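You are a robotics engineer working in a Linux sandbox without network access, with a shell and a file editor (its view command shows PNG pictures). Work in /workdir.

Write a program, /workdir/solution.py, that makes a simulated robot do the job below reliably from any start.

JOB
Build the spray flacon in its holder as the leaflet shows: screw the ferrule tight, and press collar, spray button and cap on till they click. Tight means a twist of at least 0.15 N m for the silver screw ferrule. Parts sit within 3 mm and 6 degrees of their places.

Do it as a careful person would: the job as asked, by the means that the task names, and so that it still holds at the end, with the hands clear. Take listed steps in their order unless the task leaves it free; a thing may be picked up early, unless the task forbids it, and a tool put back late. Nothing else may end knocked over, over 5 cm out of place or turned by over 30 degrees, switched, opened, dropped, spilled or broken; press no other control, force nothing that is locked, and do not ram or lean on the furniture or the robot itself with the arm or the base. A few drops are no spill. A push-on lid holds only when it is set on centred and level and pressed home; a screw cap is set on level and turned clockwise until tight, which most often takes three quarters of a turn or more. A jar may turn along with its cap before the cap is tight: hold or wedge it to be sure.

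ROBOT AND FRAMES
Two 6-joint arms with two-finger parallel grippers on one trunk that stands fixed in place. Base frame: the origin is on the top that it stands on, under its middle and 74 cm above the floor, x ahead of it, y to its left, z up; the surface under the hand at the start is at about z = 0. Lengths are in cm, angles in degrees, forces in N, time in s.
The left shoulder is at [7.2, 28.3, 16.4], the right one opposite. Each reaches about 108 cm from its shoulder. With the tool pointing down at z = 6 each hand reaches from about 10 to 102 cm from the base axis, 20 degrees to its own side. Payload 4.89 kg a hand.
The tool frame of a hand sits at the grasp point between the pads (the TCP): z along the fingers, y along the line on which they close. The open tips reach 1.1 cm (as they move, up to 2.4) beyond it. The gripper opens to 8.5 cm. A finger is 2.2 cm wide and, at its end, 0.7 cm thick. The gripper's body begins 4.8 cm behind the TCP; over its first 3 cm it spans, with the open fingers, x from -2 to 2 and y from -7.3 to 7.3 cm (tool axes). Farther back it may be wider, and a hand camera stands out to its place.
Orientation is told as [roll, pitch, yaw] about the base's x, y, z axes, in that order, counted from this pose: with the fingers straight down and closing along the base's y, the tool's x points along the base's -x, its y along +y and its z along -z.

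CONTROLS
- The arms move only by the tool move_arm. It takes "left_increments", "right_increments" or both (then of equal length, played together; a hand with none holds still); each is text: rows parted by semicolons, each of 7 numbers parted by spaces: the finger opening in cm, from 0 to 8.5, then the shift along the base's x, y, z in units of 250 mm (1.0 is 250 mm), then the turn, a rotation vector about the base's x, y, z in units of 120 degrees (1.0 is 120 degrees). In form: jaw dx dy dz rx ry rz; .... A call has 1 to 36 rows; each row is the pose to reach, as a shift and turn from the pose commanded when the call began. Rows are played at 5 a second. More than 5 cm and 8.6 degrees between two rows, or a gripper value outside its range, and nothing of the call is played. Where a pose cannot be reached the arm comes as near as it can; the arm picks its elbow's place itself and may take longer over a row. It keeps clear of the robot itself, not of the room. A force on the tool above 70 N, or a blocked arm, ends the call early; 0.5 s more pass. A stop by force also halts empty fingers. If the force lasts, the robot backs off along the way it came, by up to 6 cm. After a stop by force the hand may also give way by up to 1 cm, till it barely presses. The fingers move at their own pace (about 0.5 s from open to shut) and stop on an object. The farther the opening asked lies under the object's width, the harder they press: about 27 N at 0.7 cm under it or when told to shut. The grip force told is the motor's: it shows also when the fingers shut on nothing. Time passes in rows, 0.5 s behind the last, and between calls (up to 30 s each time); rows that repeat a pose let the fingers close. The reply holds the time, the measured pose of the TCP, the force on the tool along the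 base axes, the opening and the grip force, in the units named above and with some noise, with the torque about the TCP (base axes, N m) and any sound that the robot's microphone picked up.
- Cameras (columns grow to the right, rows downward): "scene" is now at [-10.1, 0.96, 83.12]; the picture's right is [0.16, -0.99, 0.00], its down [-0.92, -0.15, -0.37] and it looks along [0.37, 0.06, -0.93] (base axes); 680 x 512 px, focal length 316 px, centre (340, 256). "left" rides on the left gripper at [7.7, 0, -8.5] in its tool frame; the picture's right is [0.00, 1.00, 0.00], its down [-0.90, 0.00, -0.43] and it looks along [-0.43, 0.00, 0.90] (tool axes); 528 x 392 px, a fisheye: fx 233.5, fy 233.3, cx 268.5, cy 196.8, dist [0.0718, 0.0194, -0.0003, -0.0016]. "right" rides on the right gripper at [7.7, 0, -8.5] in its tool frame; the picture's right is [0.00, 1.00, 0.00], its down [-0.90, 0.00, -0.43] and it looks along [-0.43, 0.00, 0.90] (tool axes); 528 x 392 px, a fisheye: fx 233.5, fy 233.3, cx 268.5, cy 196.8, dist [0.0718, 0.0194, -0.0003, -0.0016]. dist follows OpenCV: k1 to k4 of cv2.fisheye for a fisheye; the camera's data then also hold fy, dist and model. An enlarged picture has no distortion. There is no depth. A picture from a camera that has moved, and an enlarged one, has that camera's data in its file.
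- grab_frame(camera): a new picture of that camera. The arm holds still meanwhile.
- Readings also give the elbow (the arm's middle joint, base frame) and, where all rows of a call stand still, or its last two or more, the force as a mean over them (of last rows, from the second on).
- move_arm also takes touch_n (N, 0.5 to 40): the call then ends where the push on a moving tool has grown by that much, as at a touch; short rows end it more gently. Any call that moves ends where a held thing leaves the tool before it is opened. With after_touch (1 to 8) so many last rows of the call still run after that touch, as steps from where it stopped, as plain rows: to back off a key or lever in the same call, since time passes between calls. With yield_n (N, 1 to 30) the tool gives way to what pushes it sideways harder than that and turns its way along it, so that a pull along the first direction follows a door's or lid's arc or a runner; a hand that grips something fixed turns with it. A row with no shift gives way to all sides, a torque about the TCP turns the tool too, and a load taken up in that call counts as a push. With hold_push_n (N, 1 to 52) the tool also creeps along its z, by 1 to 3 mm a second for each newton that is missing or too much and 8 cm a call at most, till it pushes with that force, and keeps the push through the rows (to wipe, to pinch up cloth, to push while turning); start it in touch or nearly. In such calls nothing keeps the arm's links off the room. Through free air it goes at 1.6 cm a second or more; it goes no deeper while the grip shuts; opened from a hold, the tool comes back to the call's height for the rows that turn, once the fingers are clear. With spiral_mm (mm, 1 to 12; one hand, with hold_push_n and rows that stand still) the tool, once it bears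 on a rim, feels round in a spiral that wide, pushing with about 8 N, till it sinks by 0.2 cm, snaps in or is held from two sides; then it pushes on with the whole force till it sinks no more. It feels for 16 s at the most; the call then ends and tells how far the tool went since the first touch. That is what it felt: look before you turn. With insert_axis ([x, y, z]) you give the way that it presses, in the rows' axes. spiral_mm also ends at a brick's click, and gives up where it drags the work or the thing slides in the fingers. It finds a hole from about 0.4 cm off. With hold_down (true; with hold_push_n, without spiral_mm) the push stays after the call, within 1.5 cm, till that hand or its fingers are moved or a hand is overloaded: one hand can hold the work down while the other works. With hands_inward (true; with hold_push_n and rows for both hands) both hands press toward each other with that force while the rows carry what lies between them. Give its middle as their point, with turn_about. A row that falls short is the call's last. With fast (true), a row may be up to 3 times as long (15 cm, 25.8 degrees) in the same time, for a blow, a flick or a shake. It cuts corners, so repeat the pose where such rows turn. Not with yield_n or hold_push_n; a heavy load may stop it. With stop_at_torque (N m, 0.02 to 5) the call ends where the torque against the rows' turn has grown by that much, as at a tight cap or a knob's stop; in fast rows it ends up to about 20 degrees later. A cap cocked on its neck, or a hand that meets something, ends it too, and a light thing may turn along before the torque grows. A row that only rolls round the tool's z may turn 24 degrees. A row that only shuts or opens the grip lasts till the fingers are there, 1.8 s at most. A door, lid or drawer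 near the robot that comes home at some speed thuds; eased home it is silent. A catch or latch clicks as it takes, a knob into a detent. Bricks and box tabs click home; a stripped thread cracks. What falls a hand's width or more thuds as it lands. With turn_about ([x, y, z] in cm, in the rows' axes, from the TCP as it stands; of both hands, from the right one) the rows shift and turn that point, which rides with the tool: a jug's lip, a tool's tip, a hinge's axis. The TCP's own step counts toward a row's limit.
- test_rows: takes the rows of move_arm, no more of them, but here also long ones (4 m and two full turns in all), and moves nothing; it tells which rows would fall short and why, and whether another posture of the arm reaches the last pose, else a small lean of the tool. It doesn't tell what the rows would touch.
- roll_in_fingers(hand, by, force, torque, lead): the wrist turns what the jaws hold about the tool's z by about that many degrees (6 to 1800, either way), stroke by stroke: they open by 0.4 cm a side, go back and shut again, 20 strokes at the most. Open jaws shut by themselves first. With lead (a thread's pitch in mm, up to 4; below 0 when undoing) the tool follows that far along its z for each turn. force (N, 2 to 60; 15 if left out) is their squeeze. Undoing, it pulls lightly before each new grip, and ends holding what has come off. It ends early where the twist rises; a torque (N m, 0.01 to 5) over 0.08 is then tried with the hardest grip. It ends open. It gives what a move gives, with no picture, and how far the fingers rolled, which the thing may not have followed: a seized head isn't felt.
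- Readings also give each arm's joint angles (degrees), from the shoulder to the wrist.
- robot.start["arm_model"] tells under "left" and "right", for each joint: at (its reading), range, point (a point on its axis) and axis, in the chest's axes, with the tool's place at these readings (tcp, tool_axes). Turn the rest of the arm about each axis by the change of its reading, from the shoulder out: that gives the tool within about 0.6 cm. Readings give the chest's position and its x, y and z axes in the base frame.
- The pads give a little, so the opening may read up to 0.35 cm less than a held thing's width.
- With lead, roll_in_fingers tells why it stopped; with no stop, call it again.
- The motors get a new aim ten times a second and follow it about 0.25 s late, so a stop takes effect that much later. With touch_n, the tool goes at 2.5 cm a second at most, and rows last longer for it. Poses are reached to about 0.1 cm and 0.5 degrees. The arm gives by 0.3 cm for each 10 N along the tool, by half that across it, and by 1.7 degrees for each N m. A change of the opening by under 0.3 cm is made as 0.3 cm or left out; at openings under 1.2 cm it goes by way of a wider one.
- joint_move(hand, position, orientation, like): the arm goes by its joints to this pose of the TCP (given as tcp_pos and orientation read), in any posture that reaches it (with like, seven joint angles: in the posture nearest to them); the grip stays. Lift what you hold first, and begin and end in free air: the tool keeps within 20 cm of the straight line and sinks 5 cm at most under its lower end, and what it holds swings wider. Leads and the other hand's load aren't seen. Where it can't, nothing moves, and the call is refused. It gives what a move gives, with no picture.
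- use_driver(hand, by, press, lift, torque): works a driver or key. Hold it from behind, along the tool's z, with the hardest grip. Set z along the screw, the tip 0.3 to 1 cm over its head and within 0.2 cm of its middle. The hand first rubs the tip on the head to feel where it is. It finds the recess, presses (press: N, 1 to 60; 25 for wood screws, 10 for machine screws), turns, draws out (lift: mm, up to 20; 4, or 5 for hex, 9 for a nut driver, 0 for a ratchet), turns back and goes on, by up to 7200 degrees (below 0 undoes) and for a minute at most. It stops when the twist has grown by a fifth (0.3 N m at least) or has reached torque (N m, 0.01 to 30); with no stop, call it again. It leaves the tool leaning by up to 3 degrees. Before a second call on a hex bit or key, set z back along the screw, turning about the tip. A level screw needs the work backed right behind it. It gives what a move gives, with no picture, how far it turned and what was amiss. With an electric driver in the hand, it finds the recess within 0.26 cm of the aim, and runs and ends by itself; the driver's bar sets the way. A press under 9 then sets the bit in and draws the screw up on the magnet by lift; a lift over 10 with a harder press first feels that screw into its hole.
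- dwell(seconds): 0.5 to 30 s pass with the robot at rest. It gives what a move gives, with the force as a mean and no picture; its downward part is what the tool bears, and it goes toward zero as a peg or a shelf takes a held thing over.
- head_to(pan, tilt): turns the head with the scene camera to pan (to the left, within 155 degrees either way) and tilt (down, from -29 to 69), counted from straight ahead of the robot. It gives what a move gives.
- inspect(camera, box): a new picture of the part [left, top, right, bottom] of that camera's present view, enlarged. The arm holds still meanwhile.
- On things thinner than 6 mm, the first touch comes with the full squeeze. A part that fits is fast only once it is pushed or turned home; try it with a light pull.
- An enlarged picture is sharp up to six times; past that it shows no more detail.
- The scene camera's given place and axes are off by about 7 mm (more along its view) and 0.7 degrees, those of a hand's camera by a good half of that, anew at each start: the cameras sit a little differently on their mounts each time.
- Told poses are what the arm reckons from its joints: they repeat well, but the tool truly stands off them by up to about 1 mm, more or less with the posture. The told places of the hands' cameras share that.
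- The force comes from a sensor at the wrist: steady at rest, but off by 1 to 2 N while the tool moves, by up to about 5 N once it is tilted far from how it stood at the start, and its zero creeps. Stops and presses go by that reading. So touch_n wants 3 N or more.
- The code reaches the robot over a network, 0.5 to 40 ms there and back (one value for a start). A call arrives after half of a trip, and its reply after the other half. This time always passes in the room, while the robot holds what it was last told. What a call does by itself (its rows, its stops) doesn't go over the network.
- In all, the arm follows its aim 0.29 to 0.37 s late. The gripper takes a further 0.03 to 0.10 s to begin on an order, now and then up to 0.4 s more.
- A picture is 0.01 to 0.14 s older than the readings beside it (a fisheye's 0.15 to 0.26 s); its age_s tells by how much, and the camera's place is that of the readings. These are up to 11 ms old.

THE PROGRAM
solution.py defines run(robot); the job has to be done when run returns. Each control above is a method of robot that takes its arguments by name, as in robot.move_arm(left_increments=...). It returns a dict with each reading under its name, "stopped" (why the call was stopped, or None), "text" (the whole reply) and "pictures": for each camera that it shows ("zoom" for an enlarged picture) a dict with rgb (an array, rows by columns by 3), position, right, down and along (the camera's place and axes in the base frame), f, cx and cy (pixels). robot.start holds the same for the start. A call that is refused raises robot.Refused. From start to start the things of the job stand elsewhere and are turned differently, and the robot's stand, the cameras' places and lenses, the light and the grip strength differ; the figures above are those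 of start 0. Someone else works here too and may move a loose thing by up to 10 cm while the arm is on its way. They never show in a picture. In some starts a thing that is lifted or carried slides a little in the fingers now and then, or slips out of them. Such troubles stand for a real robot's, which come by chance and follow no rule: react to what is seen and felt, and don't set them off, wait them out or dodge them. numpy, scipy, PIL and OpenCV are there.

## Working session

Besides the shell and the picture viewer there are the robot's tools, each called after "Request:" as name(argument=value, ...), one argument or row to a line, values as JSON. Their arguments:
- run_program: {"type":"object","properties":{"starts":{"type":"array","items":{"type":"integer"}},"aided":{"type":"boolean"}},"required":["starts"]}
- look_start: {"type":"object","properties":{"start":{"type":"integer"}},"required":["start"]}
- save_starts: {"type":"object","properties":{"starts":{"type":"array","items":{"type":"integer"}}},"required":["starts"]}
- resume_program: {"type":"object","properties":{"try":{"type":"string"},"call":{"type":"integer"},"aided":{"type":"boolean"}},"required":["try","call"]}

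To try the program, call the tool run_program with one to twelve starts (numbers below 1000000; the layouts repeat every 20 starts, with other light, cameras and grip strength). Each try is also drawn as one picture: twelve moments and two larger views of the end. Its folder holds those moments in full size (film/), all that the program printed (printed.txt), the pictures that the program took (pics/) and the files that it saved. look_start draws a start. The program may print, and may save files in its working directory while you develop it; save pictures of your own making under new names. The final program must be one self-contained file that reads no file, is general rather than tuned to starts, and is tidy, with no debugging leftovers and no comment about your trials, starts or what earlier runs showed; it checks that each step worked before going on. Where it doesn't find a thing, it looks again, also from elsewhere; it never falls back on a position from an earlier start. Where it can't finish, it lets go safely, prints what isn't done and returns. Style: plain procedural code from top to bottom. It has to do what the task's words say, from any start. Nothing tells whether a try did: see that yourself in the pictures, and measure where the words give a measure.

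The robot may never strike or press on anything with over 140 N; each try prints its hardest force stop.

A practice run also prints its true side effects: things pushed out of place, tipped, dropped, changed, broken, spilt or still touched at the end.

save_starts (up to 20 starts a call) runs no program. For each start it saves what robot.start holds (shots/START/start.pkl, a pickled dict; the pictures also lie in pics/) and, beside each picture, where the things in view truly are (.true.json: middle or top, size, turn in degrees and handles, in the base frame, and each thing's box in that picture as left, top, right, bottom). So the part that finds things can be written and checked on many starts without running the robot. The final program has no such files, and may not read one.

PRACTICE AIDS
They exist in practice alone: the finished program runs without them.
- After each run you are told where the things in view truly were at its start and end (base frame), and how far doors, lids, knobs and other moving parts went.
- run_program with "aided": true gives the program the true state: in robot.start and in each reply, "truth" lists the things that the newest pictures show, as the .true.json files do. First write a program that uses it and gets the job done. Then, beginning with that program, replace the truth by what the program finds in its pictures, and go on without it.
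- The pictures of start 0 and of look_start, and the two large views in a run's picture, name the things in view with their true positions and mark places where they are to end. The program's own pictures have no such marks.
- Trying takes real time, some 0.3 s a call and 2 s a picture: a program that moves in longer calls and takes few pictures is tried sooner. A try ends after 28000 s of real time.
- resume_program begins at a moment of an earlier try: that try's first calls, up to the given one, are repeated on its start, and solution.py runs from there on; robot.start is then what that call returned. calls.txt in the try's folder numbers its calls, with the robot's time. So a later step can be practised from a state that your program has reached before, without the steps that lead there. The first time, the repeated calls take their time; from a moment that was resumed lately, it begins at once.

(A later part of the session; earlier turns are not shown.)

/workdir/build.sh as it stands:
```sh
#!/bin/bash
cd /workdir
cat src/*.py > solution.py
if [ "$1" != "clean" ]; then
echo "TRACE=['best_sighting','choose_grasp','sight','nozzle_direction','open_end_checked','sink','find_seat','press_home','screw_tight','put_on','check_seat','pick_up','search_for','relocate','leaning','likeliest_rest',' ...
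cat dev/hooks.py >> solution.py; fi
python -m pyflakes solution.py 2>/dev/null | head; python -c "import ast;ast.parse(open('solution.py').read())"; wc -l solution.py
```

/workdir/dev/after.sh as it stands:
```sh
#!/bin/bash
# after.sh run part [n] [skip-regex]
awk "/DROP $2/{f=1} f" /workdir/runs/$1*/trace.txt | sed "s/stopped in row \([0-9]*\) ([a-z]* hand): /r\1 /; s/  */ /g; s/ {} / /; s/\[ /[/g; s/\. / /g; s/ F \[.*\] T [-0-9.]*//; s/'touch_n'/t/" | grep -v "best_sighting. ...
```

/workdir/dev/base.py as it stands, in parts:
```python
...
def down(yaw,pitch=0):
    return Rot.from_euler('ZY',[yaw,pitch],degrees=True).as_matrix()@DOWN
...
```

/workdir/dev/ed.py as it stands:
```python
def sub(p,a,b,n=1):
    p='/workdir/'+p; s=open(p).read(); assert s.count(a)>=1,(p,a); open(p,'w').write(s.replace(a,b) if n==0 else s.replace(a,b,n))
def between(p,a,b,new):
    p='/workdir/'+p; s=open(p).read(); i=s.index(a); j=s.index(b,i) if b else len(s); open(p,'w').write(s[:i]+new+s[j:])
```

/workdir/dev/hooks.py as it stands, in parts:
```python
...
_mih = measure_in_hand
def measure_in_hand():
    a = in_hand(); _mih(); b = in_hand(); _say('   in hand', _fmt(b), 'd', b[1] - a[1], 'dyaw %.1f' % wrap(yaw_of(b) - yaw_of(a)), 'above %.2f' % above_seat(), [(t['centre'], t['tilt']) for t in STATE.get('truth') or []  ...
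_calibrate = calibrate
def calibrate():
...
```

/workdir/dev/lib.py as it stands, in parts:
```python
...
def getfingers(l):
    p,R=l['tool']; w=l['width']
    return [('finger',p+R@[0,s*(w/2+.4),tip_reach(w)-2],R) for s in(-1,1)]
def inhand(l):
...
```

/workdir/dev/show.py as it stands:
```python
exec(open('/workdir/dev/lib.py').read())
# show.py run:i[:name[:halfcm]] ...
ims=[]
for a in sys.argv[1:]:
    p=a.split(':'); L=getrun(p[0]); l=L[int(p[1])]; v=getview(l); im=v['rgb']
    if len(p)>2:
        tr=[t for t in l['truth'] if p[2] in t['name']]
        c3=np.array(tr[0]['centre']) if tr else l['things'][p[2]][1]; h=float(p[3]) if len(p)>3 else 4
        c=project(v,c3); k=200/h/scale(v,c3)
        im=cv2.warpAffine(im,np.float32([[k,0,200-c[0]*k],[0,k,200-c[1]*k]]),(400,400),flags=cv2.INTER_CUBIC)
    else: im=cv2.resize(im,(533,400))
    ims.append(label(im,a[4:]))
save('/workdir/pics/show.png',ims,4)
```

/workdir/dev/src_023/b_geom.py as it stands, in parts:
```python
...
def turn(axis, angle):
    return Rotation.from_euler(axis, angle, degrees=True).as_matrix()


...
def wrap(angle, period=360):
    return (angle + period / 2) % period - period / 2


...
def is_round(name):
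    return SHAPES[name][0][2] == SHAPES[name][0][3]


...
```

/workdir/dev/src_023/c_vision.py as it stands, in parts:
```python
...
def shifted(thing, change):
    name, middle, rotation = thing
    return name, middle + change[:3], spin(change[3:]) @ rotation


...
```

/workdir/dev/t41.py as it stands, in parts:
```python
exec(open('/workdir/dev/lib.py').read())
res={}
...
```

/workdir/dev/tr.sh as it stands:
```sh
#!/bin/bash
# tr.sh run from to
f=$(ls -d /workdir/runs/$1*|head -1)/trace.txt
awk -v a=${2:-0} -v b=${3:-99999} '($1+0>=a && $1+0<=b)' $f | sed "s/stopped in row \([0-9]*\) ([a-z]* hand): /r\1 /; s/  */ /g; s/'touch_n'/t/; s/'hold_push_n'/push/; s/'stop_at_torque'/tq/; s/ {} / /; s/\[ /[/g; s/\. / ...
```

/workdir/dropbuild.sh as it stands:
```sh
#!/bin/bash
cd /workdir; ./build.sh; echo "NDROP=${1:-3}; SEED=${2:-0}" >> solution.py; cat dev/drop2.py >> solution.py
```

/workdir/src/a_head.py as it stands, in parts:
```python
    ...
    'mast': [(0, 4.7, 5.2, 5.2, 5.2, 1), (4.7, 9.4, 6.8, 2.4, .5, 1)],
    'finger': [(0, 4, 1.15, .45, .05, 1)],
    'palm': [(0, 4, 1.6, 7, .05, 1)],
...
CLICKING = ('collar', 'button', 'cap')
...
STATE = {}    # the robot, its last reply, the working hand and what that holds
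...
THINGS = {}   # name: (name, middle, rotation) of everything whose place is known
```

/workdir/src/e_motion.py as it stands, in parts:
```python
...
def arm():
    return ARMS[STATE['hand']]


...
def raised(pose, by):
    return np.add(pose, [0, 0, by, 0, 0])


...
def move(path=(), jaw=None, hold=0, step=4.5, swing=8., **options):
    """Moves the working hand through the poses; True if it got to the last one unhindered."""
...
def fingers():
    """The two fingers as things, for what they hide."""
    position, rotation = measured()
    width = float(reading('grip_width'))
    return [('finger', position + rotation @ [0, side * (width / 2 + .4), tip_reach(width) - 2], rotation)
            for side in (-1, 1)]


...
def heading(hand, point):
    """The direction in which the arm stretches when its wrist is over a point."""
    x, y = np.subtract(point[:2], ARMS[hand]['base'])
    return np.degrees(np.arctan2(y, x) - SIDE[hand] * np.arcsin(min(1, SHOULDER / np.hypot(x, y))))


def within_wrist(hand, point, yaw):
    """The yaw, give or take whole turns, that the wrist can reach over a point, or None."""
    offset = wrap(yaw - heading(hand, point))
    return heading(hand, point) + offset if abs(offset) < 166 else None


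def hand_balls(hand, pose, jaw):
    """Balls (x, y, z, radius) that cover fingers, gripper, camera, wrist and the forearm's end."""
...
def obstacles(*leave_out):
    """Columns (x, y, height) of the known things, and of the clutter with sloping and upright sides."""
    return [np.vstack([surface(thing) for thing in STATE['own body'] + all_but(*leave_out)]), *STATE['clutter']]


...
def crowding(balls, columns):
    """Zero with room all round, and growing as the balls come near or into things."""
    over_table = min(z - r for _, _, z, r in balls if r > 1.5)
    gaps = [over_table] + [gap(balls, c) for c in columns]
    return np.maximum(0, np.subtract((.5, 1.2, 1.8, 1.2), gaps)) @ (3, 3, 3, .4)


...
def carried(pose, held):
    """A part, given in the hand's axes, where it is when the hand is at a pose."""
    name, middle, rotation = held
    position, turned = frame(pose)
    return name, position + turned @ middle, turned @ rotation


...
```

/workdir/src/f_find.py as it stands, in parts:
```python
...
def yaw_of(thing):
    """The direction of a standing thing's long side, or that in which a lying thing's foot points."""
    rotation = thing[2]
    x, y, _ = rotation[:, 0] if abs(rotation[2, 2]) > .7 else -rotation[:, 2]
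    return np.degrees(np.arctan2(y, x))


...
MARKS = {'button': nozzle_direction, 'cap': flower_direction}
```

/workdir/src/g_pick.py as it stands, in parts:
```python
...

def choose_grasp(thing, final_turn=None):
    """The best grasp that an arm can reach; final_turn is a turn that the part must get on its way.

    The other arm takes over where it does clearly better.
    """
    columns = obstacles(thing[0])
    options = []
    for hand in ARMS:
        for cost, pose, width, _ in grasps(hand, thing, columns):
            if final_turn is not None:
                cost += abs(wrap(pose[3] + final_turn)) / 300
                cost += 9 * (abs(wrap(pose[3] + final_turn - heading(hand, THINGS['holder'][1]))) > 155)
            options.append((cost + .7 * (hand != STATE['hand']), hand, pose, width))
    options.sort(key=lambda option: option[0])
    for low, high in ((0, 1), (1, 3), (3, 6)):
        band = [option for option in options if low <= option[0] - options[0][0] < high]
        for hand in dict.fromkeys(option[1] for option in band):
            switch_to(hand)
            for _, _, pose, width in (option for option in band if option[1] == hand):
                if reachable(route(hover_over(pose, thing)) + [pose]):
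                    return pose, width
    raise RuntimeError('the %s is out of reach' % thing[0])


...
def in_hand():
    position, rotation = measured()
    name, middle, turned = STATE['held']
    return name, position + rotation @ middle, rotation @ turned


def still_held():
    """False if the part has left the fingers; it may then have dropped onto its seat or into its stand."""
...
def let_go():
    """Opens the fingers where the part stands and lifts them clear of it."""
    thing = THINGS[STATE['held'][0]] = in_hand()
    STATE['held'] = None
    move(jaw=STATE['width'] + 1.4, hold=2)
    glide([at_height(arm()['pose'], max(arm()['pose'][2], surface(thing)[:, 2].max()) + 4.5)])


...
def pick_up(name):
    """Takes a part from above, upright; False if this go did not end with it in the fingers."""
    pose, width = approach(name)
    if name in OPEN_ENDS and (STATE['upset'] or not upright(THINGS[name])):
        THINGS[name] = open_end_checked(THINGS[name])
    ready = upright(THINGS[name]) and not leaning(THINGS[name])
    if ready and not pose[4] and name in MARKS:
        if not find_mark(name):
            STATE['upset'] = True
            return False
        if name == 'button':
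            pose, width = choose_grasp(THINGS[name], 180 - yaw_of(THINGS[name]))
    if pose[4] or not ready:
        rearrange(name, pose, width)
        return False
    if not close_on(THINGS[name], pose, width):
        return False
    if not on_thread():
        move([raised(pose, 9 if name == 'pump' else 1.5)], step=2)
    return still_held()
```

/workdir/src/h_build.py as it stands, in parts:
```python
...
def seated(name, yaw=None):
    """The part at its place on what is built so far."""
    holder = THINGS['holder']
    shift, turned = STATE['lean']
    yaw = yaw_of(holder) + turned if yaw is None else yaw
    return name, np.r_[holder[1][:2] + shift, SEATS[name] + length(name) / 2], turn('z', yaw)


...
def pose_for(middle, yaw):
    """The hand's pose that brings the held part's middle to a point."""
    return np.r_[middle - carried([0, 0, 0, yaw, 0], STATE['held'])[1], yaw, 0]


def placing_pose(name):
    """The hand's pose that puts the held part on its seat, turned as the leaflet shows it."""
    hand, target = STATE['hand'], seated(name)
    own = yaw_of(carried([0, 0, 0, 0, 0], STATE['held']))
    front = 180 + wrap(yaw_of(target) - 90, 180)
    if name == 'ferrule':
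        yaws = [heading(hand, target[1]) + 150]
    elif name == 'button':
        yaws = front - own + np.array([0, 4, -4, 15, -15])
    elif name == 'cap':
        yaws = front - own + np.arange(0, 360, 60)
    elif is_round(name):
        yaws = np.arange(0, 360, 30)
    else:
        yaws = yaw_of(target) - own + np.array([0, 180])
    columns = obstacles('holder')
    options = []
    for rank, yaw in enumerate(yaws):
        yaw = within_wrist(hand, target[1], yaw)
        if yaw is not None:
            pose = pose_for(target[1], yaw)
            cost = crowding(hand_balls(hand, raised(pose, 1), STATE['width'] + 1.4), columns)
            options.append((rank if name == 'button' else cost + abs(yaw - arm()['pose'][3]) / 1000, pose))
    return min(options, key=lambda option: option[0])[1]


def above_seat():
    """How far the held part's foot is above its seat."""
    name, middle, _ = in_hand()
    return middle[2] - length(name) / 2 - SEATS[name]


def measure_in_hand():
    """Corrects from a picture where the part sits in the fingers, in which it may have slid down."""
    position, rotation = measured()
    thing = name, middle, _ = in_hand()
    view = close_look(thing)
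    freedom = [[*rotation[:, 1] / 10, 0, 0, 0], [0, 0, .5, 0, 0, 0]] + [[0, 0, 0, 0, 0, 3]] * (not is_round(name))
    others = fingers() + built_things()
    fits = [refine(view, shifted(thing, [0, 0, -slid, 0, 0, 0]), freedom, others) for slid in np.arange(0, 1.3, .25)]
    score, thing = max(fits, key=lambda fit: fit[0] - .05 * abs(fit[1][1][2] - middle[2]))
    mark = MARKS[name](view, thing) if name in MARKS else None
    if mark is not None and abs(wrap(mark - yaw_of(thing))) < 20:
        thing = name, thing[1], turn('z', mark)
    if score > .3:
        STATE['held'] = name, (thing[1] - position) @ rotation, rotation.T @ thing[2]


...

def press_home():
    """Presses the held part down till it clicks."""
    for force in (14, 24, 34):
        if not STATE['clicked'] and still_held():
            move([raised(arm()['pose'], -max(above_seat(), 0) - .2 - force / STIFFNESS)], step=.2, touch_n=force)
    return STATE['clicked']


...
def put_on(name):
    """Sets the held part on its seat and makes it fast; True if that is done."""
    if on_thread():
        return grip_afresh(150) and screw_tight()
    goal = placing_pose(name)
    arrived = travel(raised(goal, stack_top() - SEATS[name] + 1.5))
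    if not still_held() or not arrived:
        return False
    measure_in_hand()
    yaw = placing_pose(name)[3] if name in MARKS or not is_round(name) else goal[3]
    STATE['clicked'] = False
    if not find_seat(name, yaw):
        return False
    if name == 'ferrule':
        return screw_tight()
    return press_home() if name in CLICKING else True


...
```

```bash
cd /workdir && cat > /tmp/e1.py <<'E'
exec(open('dev/ed.py').read())
sub('src/a_head.py',"'finger': [(0, 4, 1.15, .45, .05, 1)]","'finger': [(0, 4, 1.15, .55, .05, 1)]")
sub('src/e_motion.py',"side * (width / 2 + .4)","side * (width / 2 + .35)")
sub('dev/lib.py',"s*(w/2+.4)","s*(w/2+.35)")
between('src/h_build.py','def placing_pose','def above_seat','''def front():
    """The direction of the flacon's front, which faces the robot."""
    return 180 + wrap(yaw_of(seated('flacon')) - 90, 180)


def placing_pose(name):
    """The hand's pose that puts the held part on its seat, turned as the leaflet shows it."""
    hand, target = STATE['hand'], seated(name)
    own = yaw_of(carried([0, 0, 0, 0, 0], STATE['held']))
    if name == 'ferrule':
        yaws = [heading(hand, target[1]) + 150]
    elif name == 'button':
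        yaws = front() - own + np.array([0, 90])
    elif name == 'cap':
        yaws = front() - own + np.arange(0, 360, 60)
    elif is_round(name):
        yaws = np.arange(0, 360, 30)
    else:
        yaws = yaw_of(target) - own + np.array([0, 180])
    columns = obstacles('holder')
    options = []
    for rank, yaw in enumerate(yaws):
        yaw = within_wrist(hand, target[1], yaw)
        if yaw is not None:
            pose = pose_for(target[1], yaw)
            cost = crowding(hand_balls(hand, raised(pose, 1), STATE['width'] + 1.4), columns)
            options.append((rank if name == 'button' else cost + abs(yaw - arm()['pose'][3]) / 1000, pose))
    return min(options, key=lambda option: option[0])[1]


''')
sub('src/h_build.py',"""    \"\"\"Corrects from a picture where the part sits in the fingers, in which it may have slid down.\"\"\"""",
"""    \"\"\"Corrects from a picture how the part sits in the fingers, in which it may have slid; True if its mark shows.\"\"\"""")
sub('src/h_build.py',"""    if mark is not None and abs(wrap(mark - yaw_of(thing))) < 20:
        thing = name, thing[1], turn('z', mark)
    if score > .3:
        STATE['held'] = name, (thing[1] - position) @ rotation, rotation.T @ thing[2]
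""","""    if mark is not None:
        change = wrap(mark - yaw_of(thing))
        thing = shifted(thing, [0, 0, 0, 0, 0, change if abs(change) > 5 else change / 3])
    if score > .3:
        STATE['held'] = name, (thing[1] - position) @ rotation, rotation.T @ thing[2]
    return score > .3 and mark is not None
""")
sub('src/h_build.py',"""def press_home():""","""def turn_to_front(name):
    \"\"\"Turns the button or cap on its catch till its mark is seen at the front; False if this grip will not do.\"\"\"
    for _ in range(4):
        seen = measure_in_hand()
        error = wrap(front() - yaw_of(in_hand()), 60 if name == 'cap' else 360)
        if not seen or abs(error) > 45:
            return False
        if abs(error) < 1.5:
            return True
        move([pose_for(in_hand()[1], arm()['pose'][3] + error)], swing=4)
    return False


def press_home():""")
sub('src/h_build.py',"""    return press_home() if name in CLICKING else True""","""    if name in MARKS and not turn_to_front(name) and still_held():
        let_go()
        return False
    return press_home() if name in CLICKING else True""")
sub('src/g_pick.py',"""                cost += abs(wrap(pose[3] + final_turn)) / 300
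                cost += 9 * (abs(wrap(pose[3] + final_turn - heading(hand, THINGS['holder'][1]))) > 155)
""","""                aside = abs(wrap(pose[3] + 180 - nozzle))
                cost += aside / 100 + (aside > 35)
""")
sub('src/g_pick.py',"if final_turn is not None:","if nozzle is not None:")
sub('src/g_pick.py',"""def choose_grasp(thing, final_turn=None):
    \"\"\"The best grasp that an arm can reach; final_turn is a turn that the part must get on its way.
""","""def choose_grasp(thing, nozzle=None):
    \"\"\"The best grasp that an arm can reach; given a nozzle's direction, it prefers the camera on that side.
""")
sub('src/g_pick.py',"choose_grasp(THINGS[name], 180 - yaw_of(THINGS[name]))","choose_grasp(THINGS[name], yaw_of(THINGS[name]))")
sub('dev/hooks.py',"a = in_hand(); _mih(); b","a = in_hand(); r = _mih(); b")
sub('dev/hooks.py',"if a[0] in t['name']])\n","if a[0] in t['name']]); return r\n")
sub('dev/hooks.py',"[(t['centre'], t['tilt']) for t in STATE","[(t['centre'], t['tilt'], t['yaw']) for t in STATE")
sub('build.sh',"'press_home',","'press_home','turn_to_front',")
E
python /tmp/e1.py; dev/after.sh 026_start76 button 70 " mv \|between_fingers$\|choose_grasp\|pick_up\|unreach" 150
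```

```text
 540.4 DROP button@[42.45 -14.12 15.04] y108.6 t0.1
The button has slipped out of the fingers.
 543.3 put_on (button) -> False
 545.6 look #66 overviews
 545.6 best_sighting ((view), button) -> button@[41.61 -32.65 0.68] y-85.9 t90.0
 545.6 search_for (button) -> None
 565.1 look #67 approach ('black spray button', [41.5, -32.7, 0.7], 90)
 565.1 sight (view, button) -> (0.76, button@[41.54 -32.7 0.68] y92.0 t90.0)
 567.5 look #68 open_end_checked
 567.5 open_end_checked (button@[41.54 -32.7 0.68] y92.0 t90.0) -> button@[41.52 -32.67 0.68] y92.1 t90.0
 576.4 between_fingers (button@[41.52 -32.67 0.68] y92.1 t90.0) -> button@[41.55 -32.64 0.68] y92.2 t90.0
 579.9 relocate (right, button@[41.52 -32.67 0.68] y92.1 t90.0, ((0.00, [41.6 -34.91 2.45 -87.91 60 ], 1.38, -30.00), (0.18, [41.59 -34.45 2.9 92.09 -
 582.6 look #70 approach ('black spray button', [41.3, -27.0, 0.7], 90)
 582.6 best_sighting ((view), button) -> button@[41.36 -26.94 0.68] y57.3 t90.0
 582.6 sight (view, button) -> (0.68, button@[41.37 -26.92 0.68] y-122.7 t90.0)
 587.2 look #71 approach ('black spray button', [41.3, -27.0, 0.7], 90)
 587.2 sight (view, button) -> (0.56, button@[41.32 -26.98 0.68] y146.9 t90.0)
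 592.0 look #72 approach ('black spray button', [41.3, -27.0, 0.7], 90)
 592.0 sight (view, button) -> (0.81, button@[41.37 -26.98 0.68] y-32.8 t90.0)
 594.5 look #73 open_end_checked
 594.5 open_end_checked (button@[41.37 -26.98 0.68] y-32.8 t90.0) -> button@[41.34 -26.95 0.68] y-33.1 t90.0
 594.5 relocate (right, button@[41.34 -26.95 0.68] y-33.1 t90.0, ()) -> False
 617.2 between_fingers (button@[41.34 -26.95 0.68] y-33.1 t90.0) -> button@[41.34 -27 0.68] y-32.9 t90.0
 621.2 relocate (left, button@[41.34 -26.95 0.68] y-33.1 t90.0, ((0.17, [39.84 -25.97 2.9 -33.12 -30 ], 1.38, 60.00))) -> True
 623.2 look #75 approach ('black spray button', [41.2, -27.5, 0.7], 90)
 623.2 sight (view, button) -> (0.80, button@[41.28 -27.51 0.68] y-27.1 t90.0)
 626.5 look #76 open_end_checked
 626.5 open_end_checked (button@[41.28 -27.51 0.68] y-27.1 t90.0) -> button@[41.28 -27.53 0.68] y-27.2 t90.0
 626.5 relocate (left, button@[41.28 -27.53 0.68] y-27.2 t90.0, ()) -> False
 626.5 relocate (right, button@[41.28 -27.53 0.68] y-27.2 t90.0, ()) -> False
 637.9 between_fingers (button@[41.28 -27.53 0.68] y-27.2 t90.0) -> button@[41.31 -27.56 0.68] y-26.9 t90.0
 647.0 relocate (left, button@[41.28 -27.53 0.68] y-27.2 t90.0, ((0, [41.11 -27.44 2.65 -27.21 0 ], 1.38, 0.00))) -> True
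 648.6 look #78 approach ('black spray button', [27.9, -26.1, 0.7], 90)
 648.6 sight (view, button) -> (0.80, button@[27.95 -26.13 0.68] y-29.8 t89.9)
 651.0 look #79 open_end_checked
 651.0 open_end_checked (button@[27.95 -26.13 0.68] y-29.8 t89.9) -> button@[27.99 -26.13 0.68] y-29.7 t89.9
 658.4 between_fingers (button@[27.99 -26.13 0.68] y-29.7 t89.9) -> button@[28.01 -26.19 0.68] y-29.3 t89.9
 662.1 relocate (left, button@[27.99 -26.13 0.68] y-29.7 t89.9, ((0.00, [26.44 -25.25 2.9 -29.75 -29.95], 1.38, 59.95))) -> True
 664.1 look #81 approach ('black spray button', [28.2, -26.4, 0.7], 90)
 664.1 sight (view, button) -> (0.82, button@[28.19 -26.35 0.68] y-29.1 t89.9)
 666.5 look #82 open_end_checked
 666.5 open_end_checked (button@[28.19 -26.35 0.68] y-29.1 t89.9) -> button@[28.3 -26.4 0.68] y-29.2 t89.9
 666.5 relocate (left, button@[28.3 -26.4 0.68] y-29.2 t89.9, ()) -> False
 666.5 relocate (right, button@[28.3 -26.4 0.68] y-29.2 t89.9, ()) -> False
 678.5 between_fingers (button@[28.3 -26.4 0.68] y-29.2 t89.9) -> button@[28.22 -26.41 0.68] y-29.1 t89.9
 688.1 relocate (left, button@[28.3 -26.4 0.68] y-29.2 t89.9, ((0, [28.13 -26.31 2.65 -29.2 0 ], 1.38, 0.00))) -> True
 689.7 look #84 approach ('black spray button', [23.8, -6.0, 0.7], 90)
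 689.7 sight (view, button) -> (0.80, button@[23.9 -5.95 0.68] y-30.0 t89.9)
 692.1 look #85 open_end_checked
 692.1 open_end_checked (button@[23.9 -5.95 0.68] y-30.0 t89.9) -> button@[23.92 -5.96 0.68] y-29.8 t89.9
 699.2 between_fingers (button@[23.92 -5.96 0.68] y-29.8 t89.9) -> button@[23.97 -6.01 0.68] y-29.5 t89.9
 702.9 relocate (left, button@[23.92 -5.96 0.68] y-29.8 t89.9, ((0.00, [22.37 -5.08 2.9 -29.8 -29.95], 1.38, 59.95))) -> True
 704.9 look #87 approach ('black spray button', [24.2, -5.6, 0.7], 90)
 704.9 sight (view, button) -> (0.80, button@[24.24 -5.62 0.68] y-30.0 t89.9)
 707.3 look #88 open_end_checked
 707.3 open_end_checked (button@[24.24 -5.62 0.68] y-30.0 t89.9) -> button@[24.27 -5.61 0.68] y-30.0 t89.9
 707.3 relocate (left, button@[24.27 -5.61 0.68] y-30.0 t89.9, ()) -> False
 707.3 relocate (right, button@[24.27 -5.61 0.68] y-30.0 t89.9, ()) -> False
 717.3 between_fingers (button@[24.27 -5.61 0.68] y-30.0 t89.9) -> button@[24.25 -5.65 0.68] y-30.0 t89.9
 726.0 relocate (left, button@[24.27 -5.61 0.68] y-30.0 t89.9, ((0, [24.1 -5.52 2.65 -30.01 0 ], 1.38, 0.00))) -> True
 727.6 look #90 approach ('black spray button', [27.9, 2.0, 0.7], 90)
 727.6 sight (view, button) -> (0.79, button@[27.96 2.05 0.68] y-28.5 t89.9)
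 730.0 look #91 open_end_checked
 730.0 open_end_checked (button@[27.96 2.05 0.68] y-28.5 t89.9) -> button@[27.99 2.02 0.68] y-28.5 t89.9
 736.9 between_fingers (button@[27.99 2.02 0.68] y-28.5 t89.9) -> button@[28.04 1.96 0.68] y-28.3 t89.9
 741.1 relocate (left, button@[27.99 2.02 0.68] y-28.5 t89.9, ((0.00, [26.42 2.87 2.9 -28.54 -29.95], 1.38, 59.95))) -> True
 743.0 look #93 approach ('black spray button', [28.9, 2.7, 0.7], 90)
 743.0 sight (view, button) -> (0.50, button@[28.93 2.65 0.66] y0.0 t0.0)
 746.1 look #94 approach ('black spray button', [28.9, 2.7, 0.7], 90)
 746.1 sight (view, button) -> (0.78, button@[28.98 2.65 0.68] y-46.5 t90.0)
```

```bash
cd /workdir && dev/tr.sh 026_start76 652 663 170 | grep mv; dev/tr.sh 026_start76 572 580 170 | grep mv; python dev/show.py 026_start76:68:button:2 026_start76:69:button:3 026_start76:79:button:2 026_start76:80:button:3 026_start80:12 026_start80:13:sleeve:8 026_start86:19:flacon:8 026_start86:20:flacon:8
```

```text
 656.3 mv l [26.44 -25.25 5.37 -29.75 -29.95] [26.44, -25.28, 5.35] [-0.3, -29.9, -29.7] F [1.3, -1.2, -1.4] T 0.1 w 4.37 0.1 
 658.4 mv l [26.44 -25.25 2.9 -29.75 -29.95] {t: 6} [26.43, -25.24, 2.9] [-0.3, -29.9, -29.7] F [1.8, -1.3, -1.3] T 0.08 w 4.37 0.0 
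 659.8 mv l {'jaw': 0} STOP [26.34, -25.24, 3.16] [-0.4, -30.0, -29.7] F [-0.1, 0.3, 4.4] T 0.08 w 0.0 25.7 
 661.2 mv l {'jaw': 4.38} STOP [26.41, -25.25, 2.92] [0.1, -29.6, -29.5] F [2.7, -1.3, -1.6] T 0.06 w 4.4 0.1 
 662.1 mv l [26.41 -25.25 6.87 -29.5 -29.95] [26.44, -25.24, 6.8] [0.3, -30.1, -29.6] F [2.1, -1.2, -1.1] T 0.08 w 4.4 0.1 
 574.1 mv r [41.6 -34.91 5.36 -87.91 60] [41.64, -34.92, 5.32] [0.1, 60.0, -87.9] F [1.5, -0.1, 0.0] T 0.25 w 4.37 0.0 
 576.4 mv r [41.6 -34.91 2.45 -87.91 60] {t: 6} [41.61, -34.9, 2.45] [0.1, 59.9, -87.9] F [1.2, -0.5, -0.3] T 0.22 w 4.37 0.0 
 577.7 mv r {'jaw': 0} [41.61, -34.9, 2.45] [0.1, 59.9, -87.9] F [1.5, -0.5, -0.4] T 0.24 w 0.0 28.5 
 579.0 mv r {'jaw': 4.38} [41.6, -34.9, 2.45] [0.1, 59.9, -87.9] F [1.5, -0.4, -0.3] T 0.25 w 4.37 0.0 
 579.9 mv r [41.6 -34.91 6.86 -87.91 60] [41.59, -34.88, 6.83] [0.2, 59.7, -87.9] F [1.8, -0.5, -0.3] T 0.23 w 4.37 0.1 
```

View /workdir/pics/show.png

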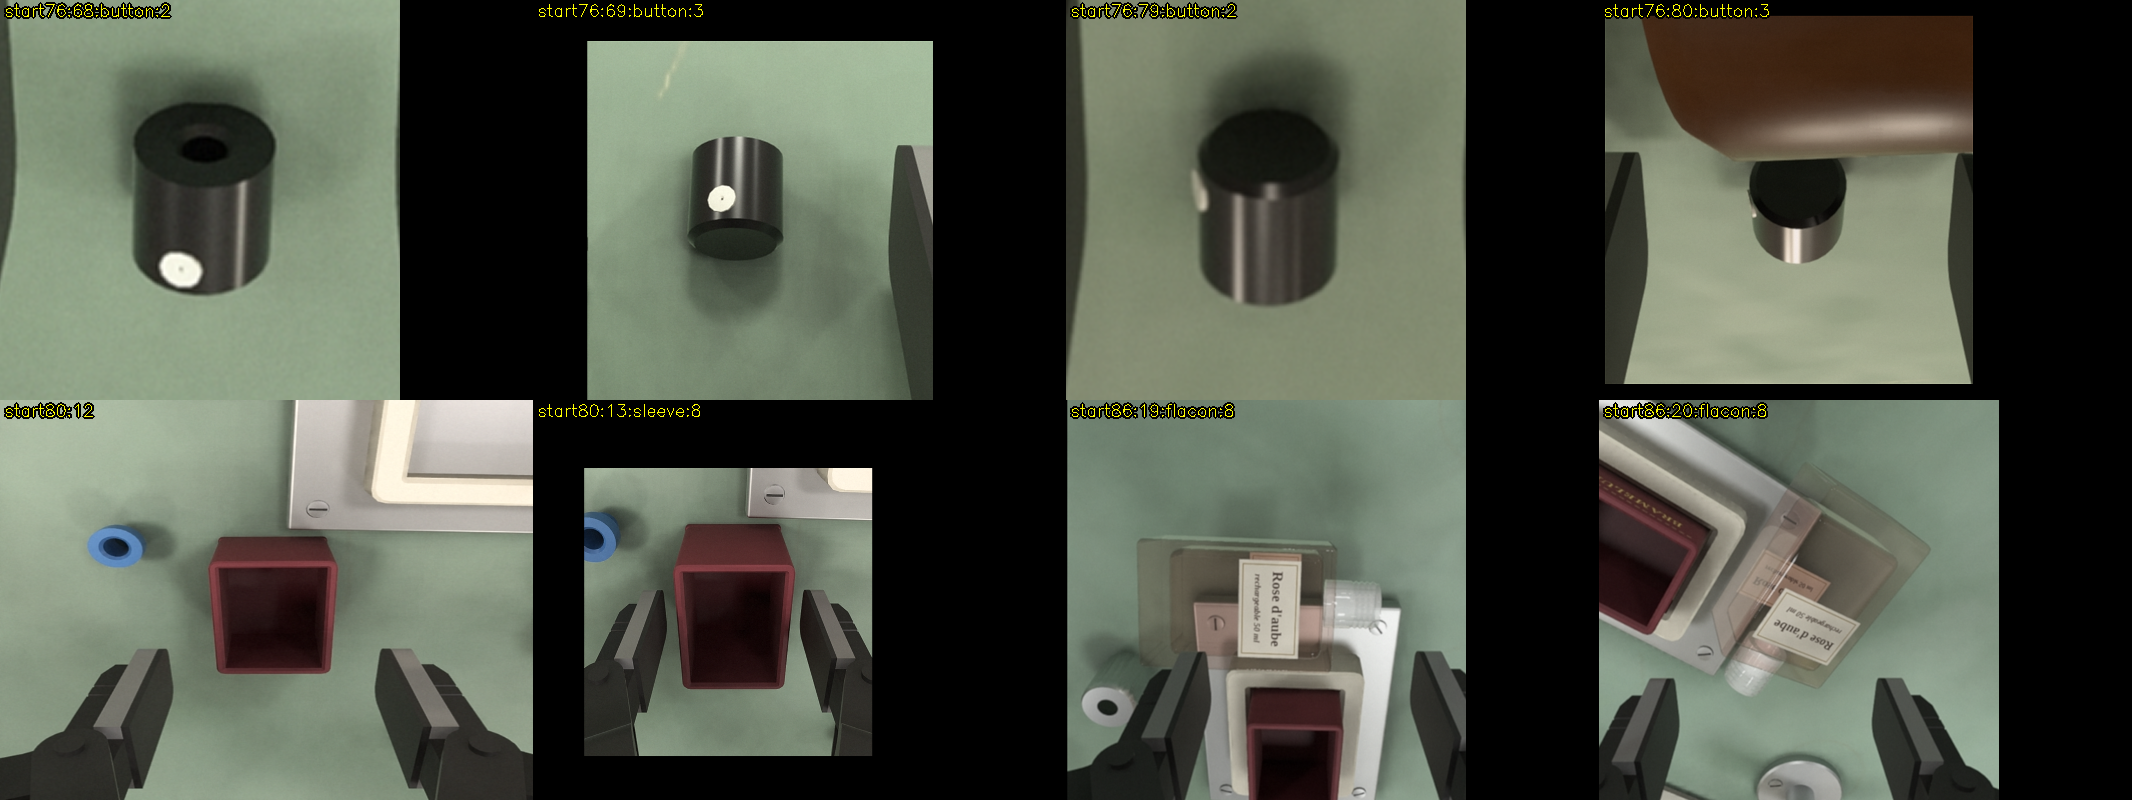

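```bash
cd /workdir && dev/after.sh 026_start86 flacon 60 " mv .*[0-9]\] \[[^S]*$\|choose_grasp\|pick_up\|unreach\|best_sight" 150; dev/after.sh 026_start80 sleeve 8 " mv " 150
```

```text
 118.5 DROP flacon@[31.01 -0.76 10.31] y86.2 t0.4
The flacon has slipped out of the fingers.
 121.5 put_on (flacon) -> False
 125.8 look #18 overviews
 125.8 search_for (flacon) -> None
 133.2 look #19 approach ('square flacon', [36.7, 3.6, 2.2], 90)
 133.2 sight (view, flacon) -> (0.37, flacon@[33.54 3.37 2.4 ] y-0.5 t90.0)
 142.6 look #20 approach ('square flacon', [36.7, 3.6, 2.2], 90)
 142.6 sight (view, flacon) -> (0.40, flacon@[36.69 4.05 2.4 ] y179.8 t90.0)
 152.4 look #21 approach ('square flacon', [36.7, 3.6, 2.2], 90)
 152.4 sight (view, flacon) -> (0.26, flacon@[37.35 3.93 1.6 ] y177.5 t90.0)
 161.6 look #22 approach ('square flacon', [36.7, 3.6, 2.2], 90)
 161.6 sight (view, flacon) -> (0.28, flacon@[34.49 4.01 1.6 ] y-0.5 t90.0)
 171.3 look #23 approach ('square flacon', [36.7, 3.6, 2.2], 90)
 171.3 sight (view, flacon) -> (0.27, flacon@[37.12 3.74 1.6 ] y177.1 t90.0)
 179.3 look #24 approach ('square flacon', [36.7, 3.6, 2.2], 90)
 179.3 sight (view, flacon) -> (0.35, flacon@[34.92 3.96 1.6 ] y-0.2 t90.0)
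 179.3 leaning (flacon@[34.92 3.96 1.6 ] y-0.2 t90.0) -> True
 198.7 relocate (left, flacon@[34.92 3.96 1.6 ] y-0.2 t90.0, ((0, [34.7 3.96 2.51 -0.19 0 ], 4.80, 0.00))) -> True
 227.4 look #25 approach ('square flacon', [36.7, 3.6, 2.2], 90)
 227.4 sight (view, flacon) -> (0.26, flacon@[37.03 3.81 1.6 ] y178.9 t90.0)
 237.2 look #26 approach ('square flacon', [36.7, 3.6, 2.2], 90)
 237.2 sight (view, flacon) -> (0.37, flacon@[34.91 3.98 1.6 ] y-0.3 t90.0)
 237.2 leaning (flacon@[34.91 3.98 1.6 ] y-0.3 t90.0) -> True
 254.4 relocate (left, flacon@[34.91 3.98 1.6 ] y-0.3 t90.0, ((0, [34.7 3.98 2.51 -0.26 0 ], 4.80, 0.00))) -> True
 260.3 look #27 approach ('square flacon', [36.7, 3.6, 2.2], 90)
 260.3 sight (view, flacon) -> (0.31, flacon@[34.11 3.97 1.6 ] y-0.2 t90.0)
 268.6 look #28 approach ('square flacon', [36.7, 3.6, 2.2], 90)
 268.6 sight (view, flacon) -> (0.40, flacon@[36.73 3.07 1.6 ] y-179.3 t90.0)
 279.5 look #29 approach ('square flacon', [36.7, 3.6, 2.2], 90)
 279.5 sight (view, flacon) -> (0.41, flacon@[36.78 3.98 1.6 ] y179.7 t90.0)
 286.4 look #30 approach ('square flacon', [36.7, 3.6, 2.2], 90)
 286.4 sight (view, flacon) -> (0.31, flacon@[36.85 3.82 1.6 ] y179.6 t90.0)
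 294.9 look #31 approach ('square flacon', [36.7, 3.6, 2.2], 90)
 294.9 sight (view, flacon) -> (0.24, flacon@[34.43 3.98 1.6 ] y-0.4 t90.0)
 294.9 leaning (flacon@[36.85 3.82 1.6 ] y179.6 t90.0) -> True
 315.4 relocate (left, flacon@[36.85 3.82 1.6 ] y179.6 t90.0, ((0, [37.06 3.82 2.51 -0.35 0 ], 4.80, 0.00))) -> True
 321.4 look #32 approach ('square flacon', [36.7, 3.6, 2.2], 90)
 321.4 sight (view, flacon) -> (0.20, flacon@[34.26 1.64 2.4 ] y81.4 t90.0)
 331.2 look #33 approach ('square flacon', [36.7, 3.6, 2.2], 90)
 331.2 sight (view, flacon) -> (0.40, flacon@[35.84 3.33 2.4 ] y-0.4 t90.0)
 339.8 look #34 approach ('square flacon', [36.7, 3.6, 2.2], 90)
 339.8 sight (view, flacon) -> (0.34, flacon@[36.67 3.95 1.6 ] y179.0 t90.0)
 373.1 look #35 approach ('square flacon', [36.7, 3.6, 2.2], 90)
 373.1 sight (view, flacon) -> (0.29, flacon@[38.24 3.81 1.6 ] y179.6 t90.0)
 384.6 look #36 approach ('square flacon', [36.7, 3.6, 2.2], 90)
 384.6 sight (view, flacon) -> (0.39, flacon@[36.28 4.02 1.6 ] y179.4 t90.0)
 419.6 look #37 approach ('square flacon', [36.7, 3.6, 2.2], 90)
 419.6 sight (view, flacon) -> (0.23, flacon@[38.13 3.88 1.6 ] y-177.6 t90.0)
 430.0 look #38 approach ('square flacon', [36.7, 3.6, 2.2], 90)
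 430.0 sight (view, flacon) -> (0.28, flacon@[34.85 3.92 1.6 ] y-0.2 t90.0)
 464.7 look #39 approach ('square flacon', [36.7, 3.6, 2.2], 90)
 464.7 sight (view, flacon) -> (0.38, flacon@[52.86 4.96 1.6 ] y87.2 t90.0)
 478.4 look #40 approach ('square flacon', [36.7, 3.6, 2.2], 90)
 478.4 sight (view, flacon) -> (0.34, flacon@[34.9 3.95 1.6 ] y-0.1 t90.0)
 487.2 look #41 approach ('flacon leaflet', [60.3, 2.3, 13.3], 0)
 487.2 sight (view, flacon) -> (0.23, flacon@[39.01 2.13 4.5 ] y88.2 t0.0)
 498.6 look #42 approach ('flacon leaflet', [60.3, 2.3, 13.3], 0)
 498.6 sight (view, flacon) -> (0.15, flacon@[52.97 3.64 1.6 ] y4.1 t90.0)
 505.3 look #43 overviews
 95.9 DROP sleeve@[31.04 8.17 5.6 ] y67.8 t0.1
The sleeve has slipped out of the fingers.
 99.3 put_on (sleeve) -> False
 104.2 look #14 overviews
 106.2 look #15 overviews
 109.5 look #16 overviews
 111.7 look #17 overviews
 115.3 look #18 overviews
```

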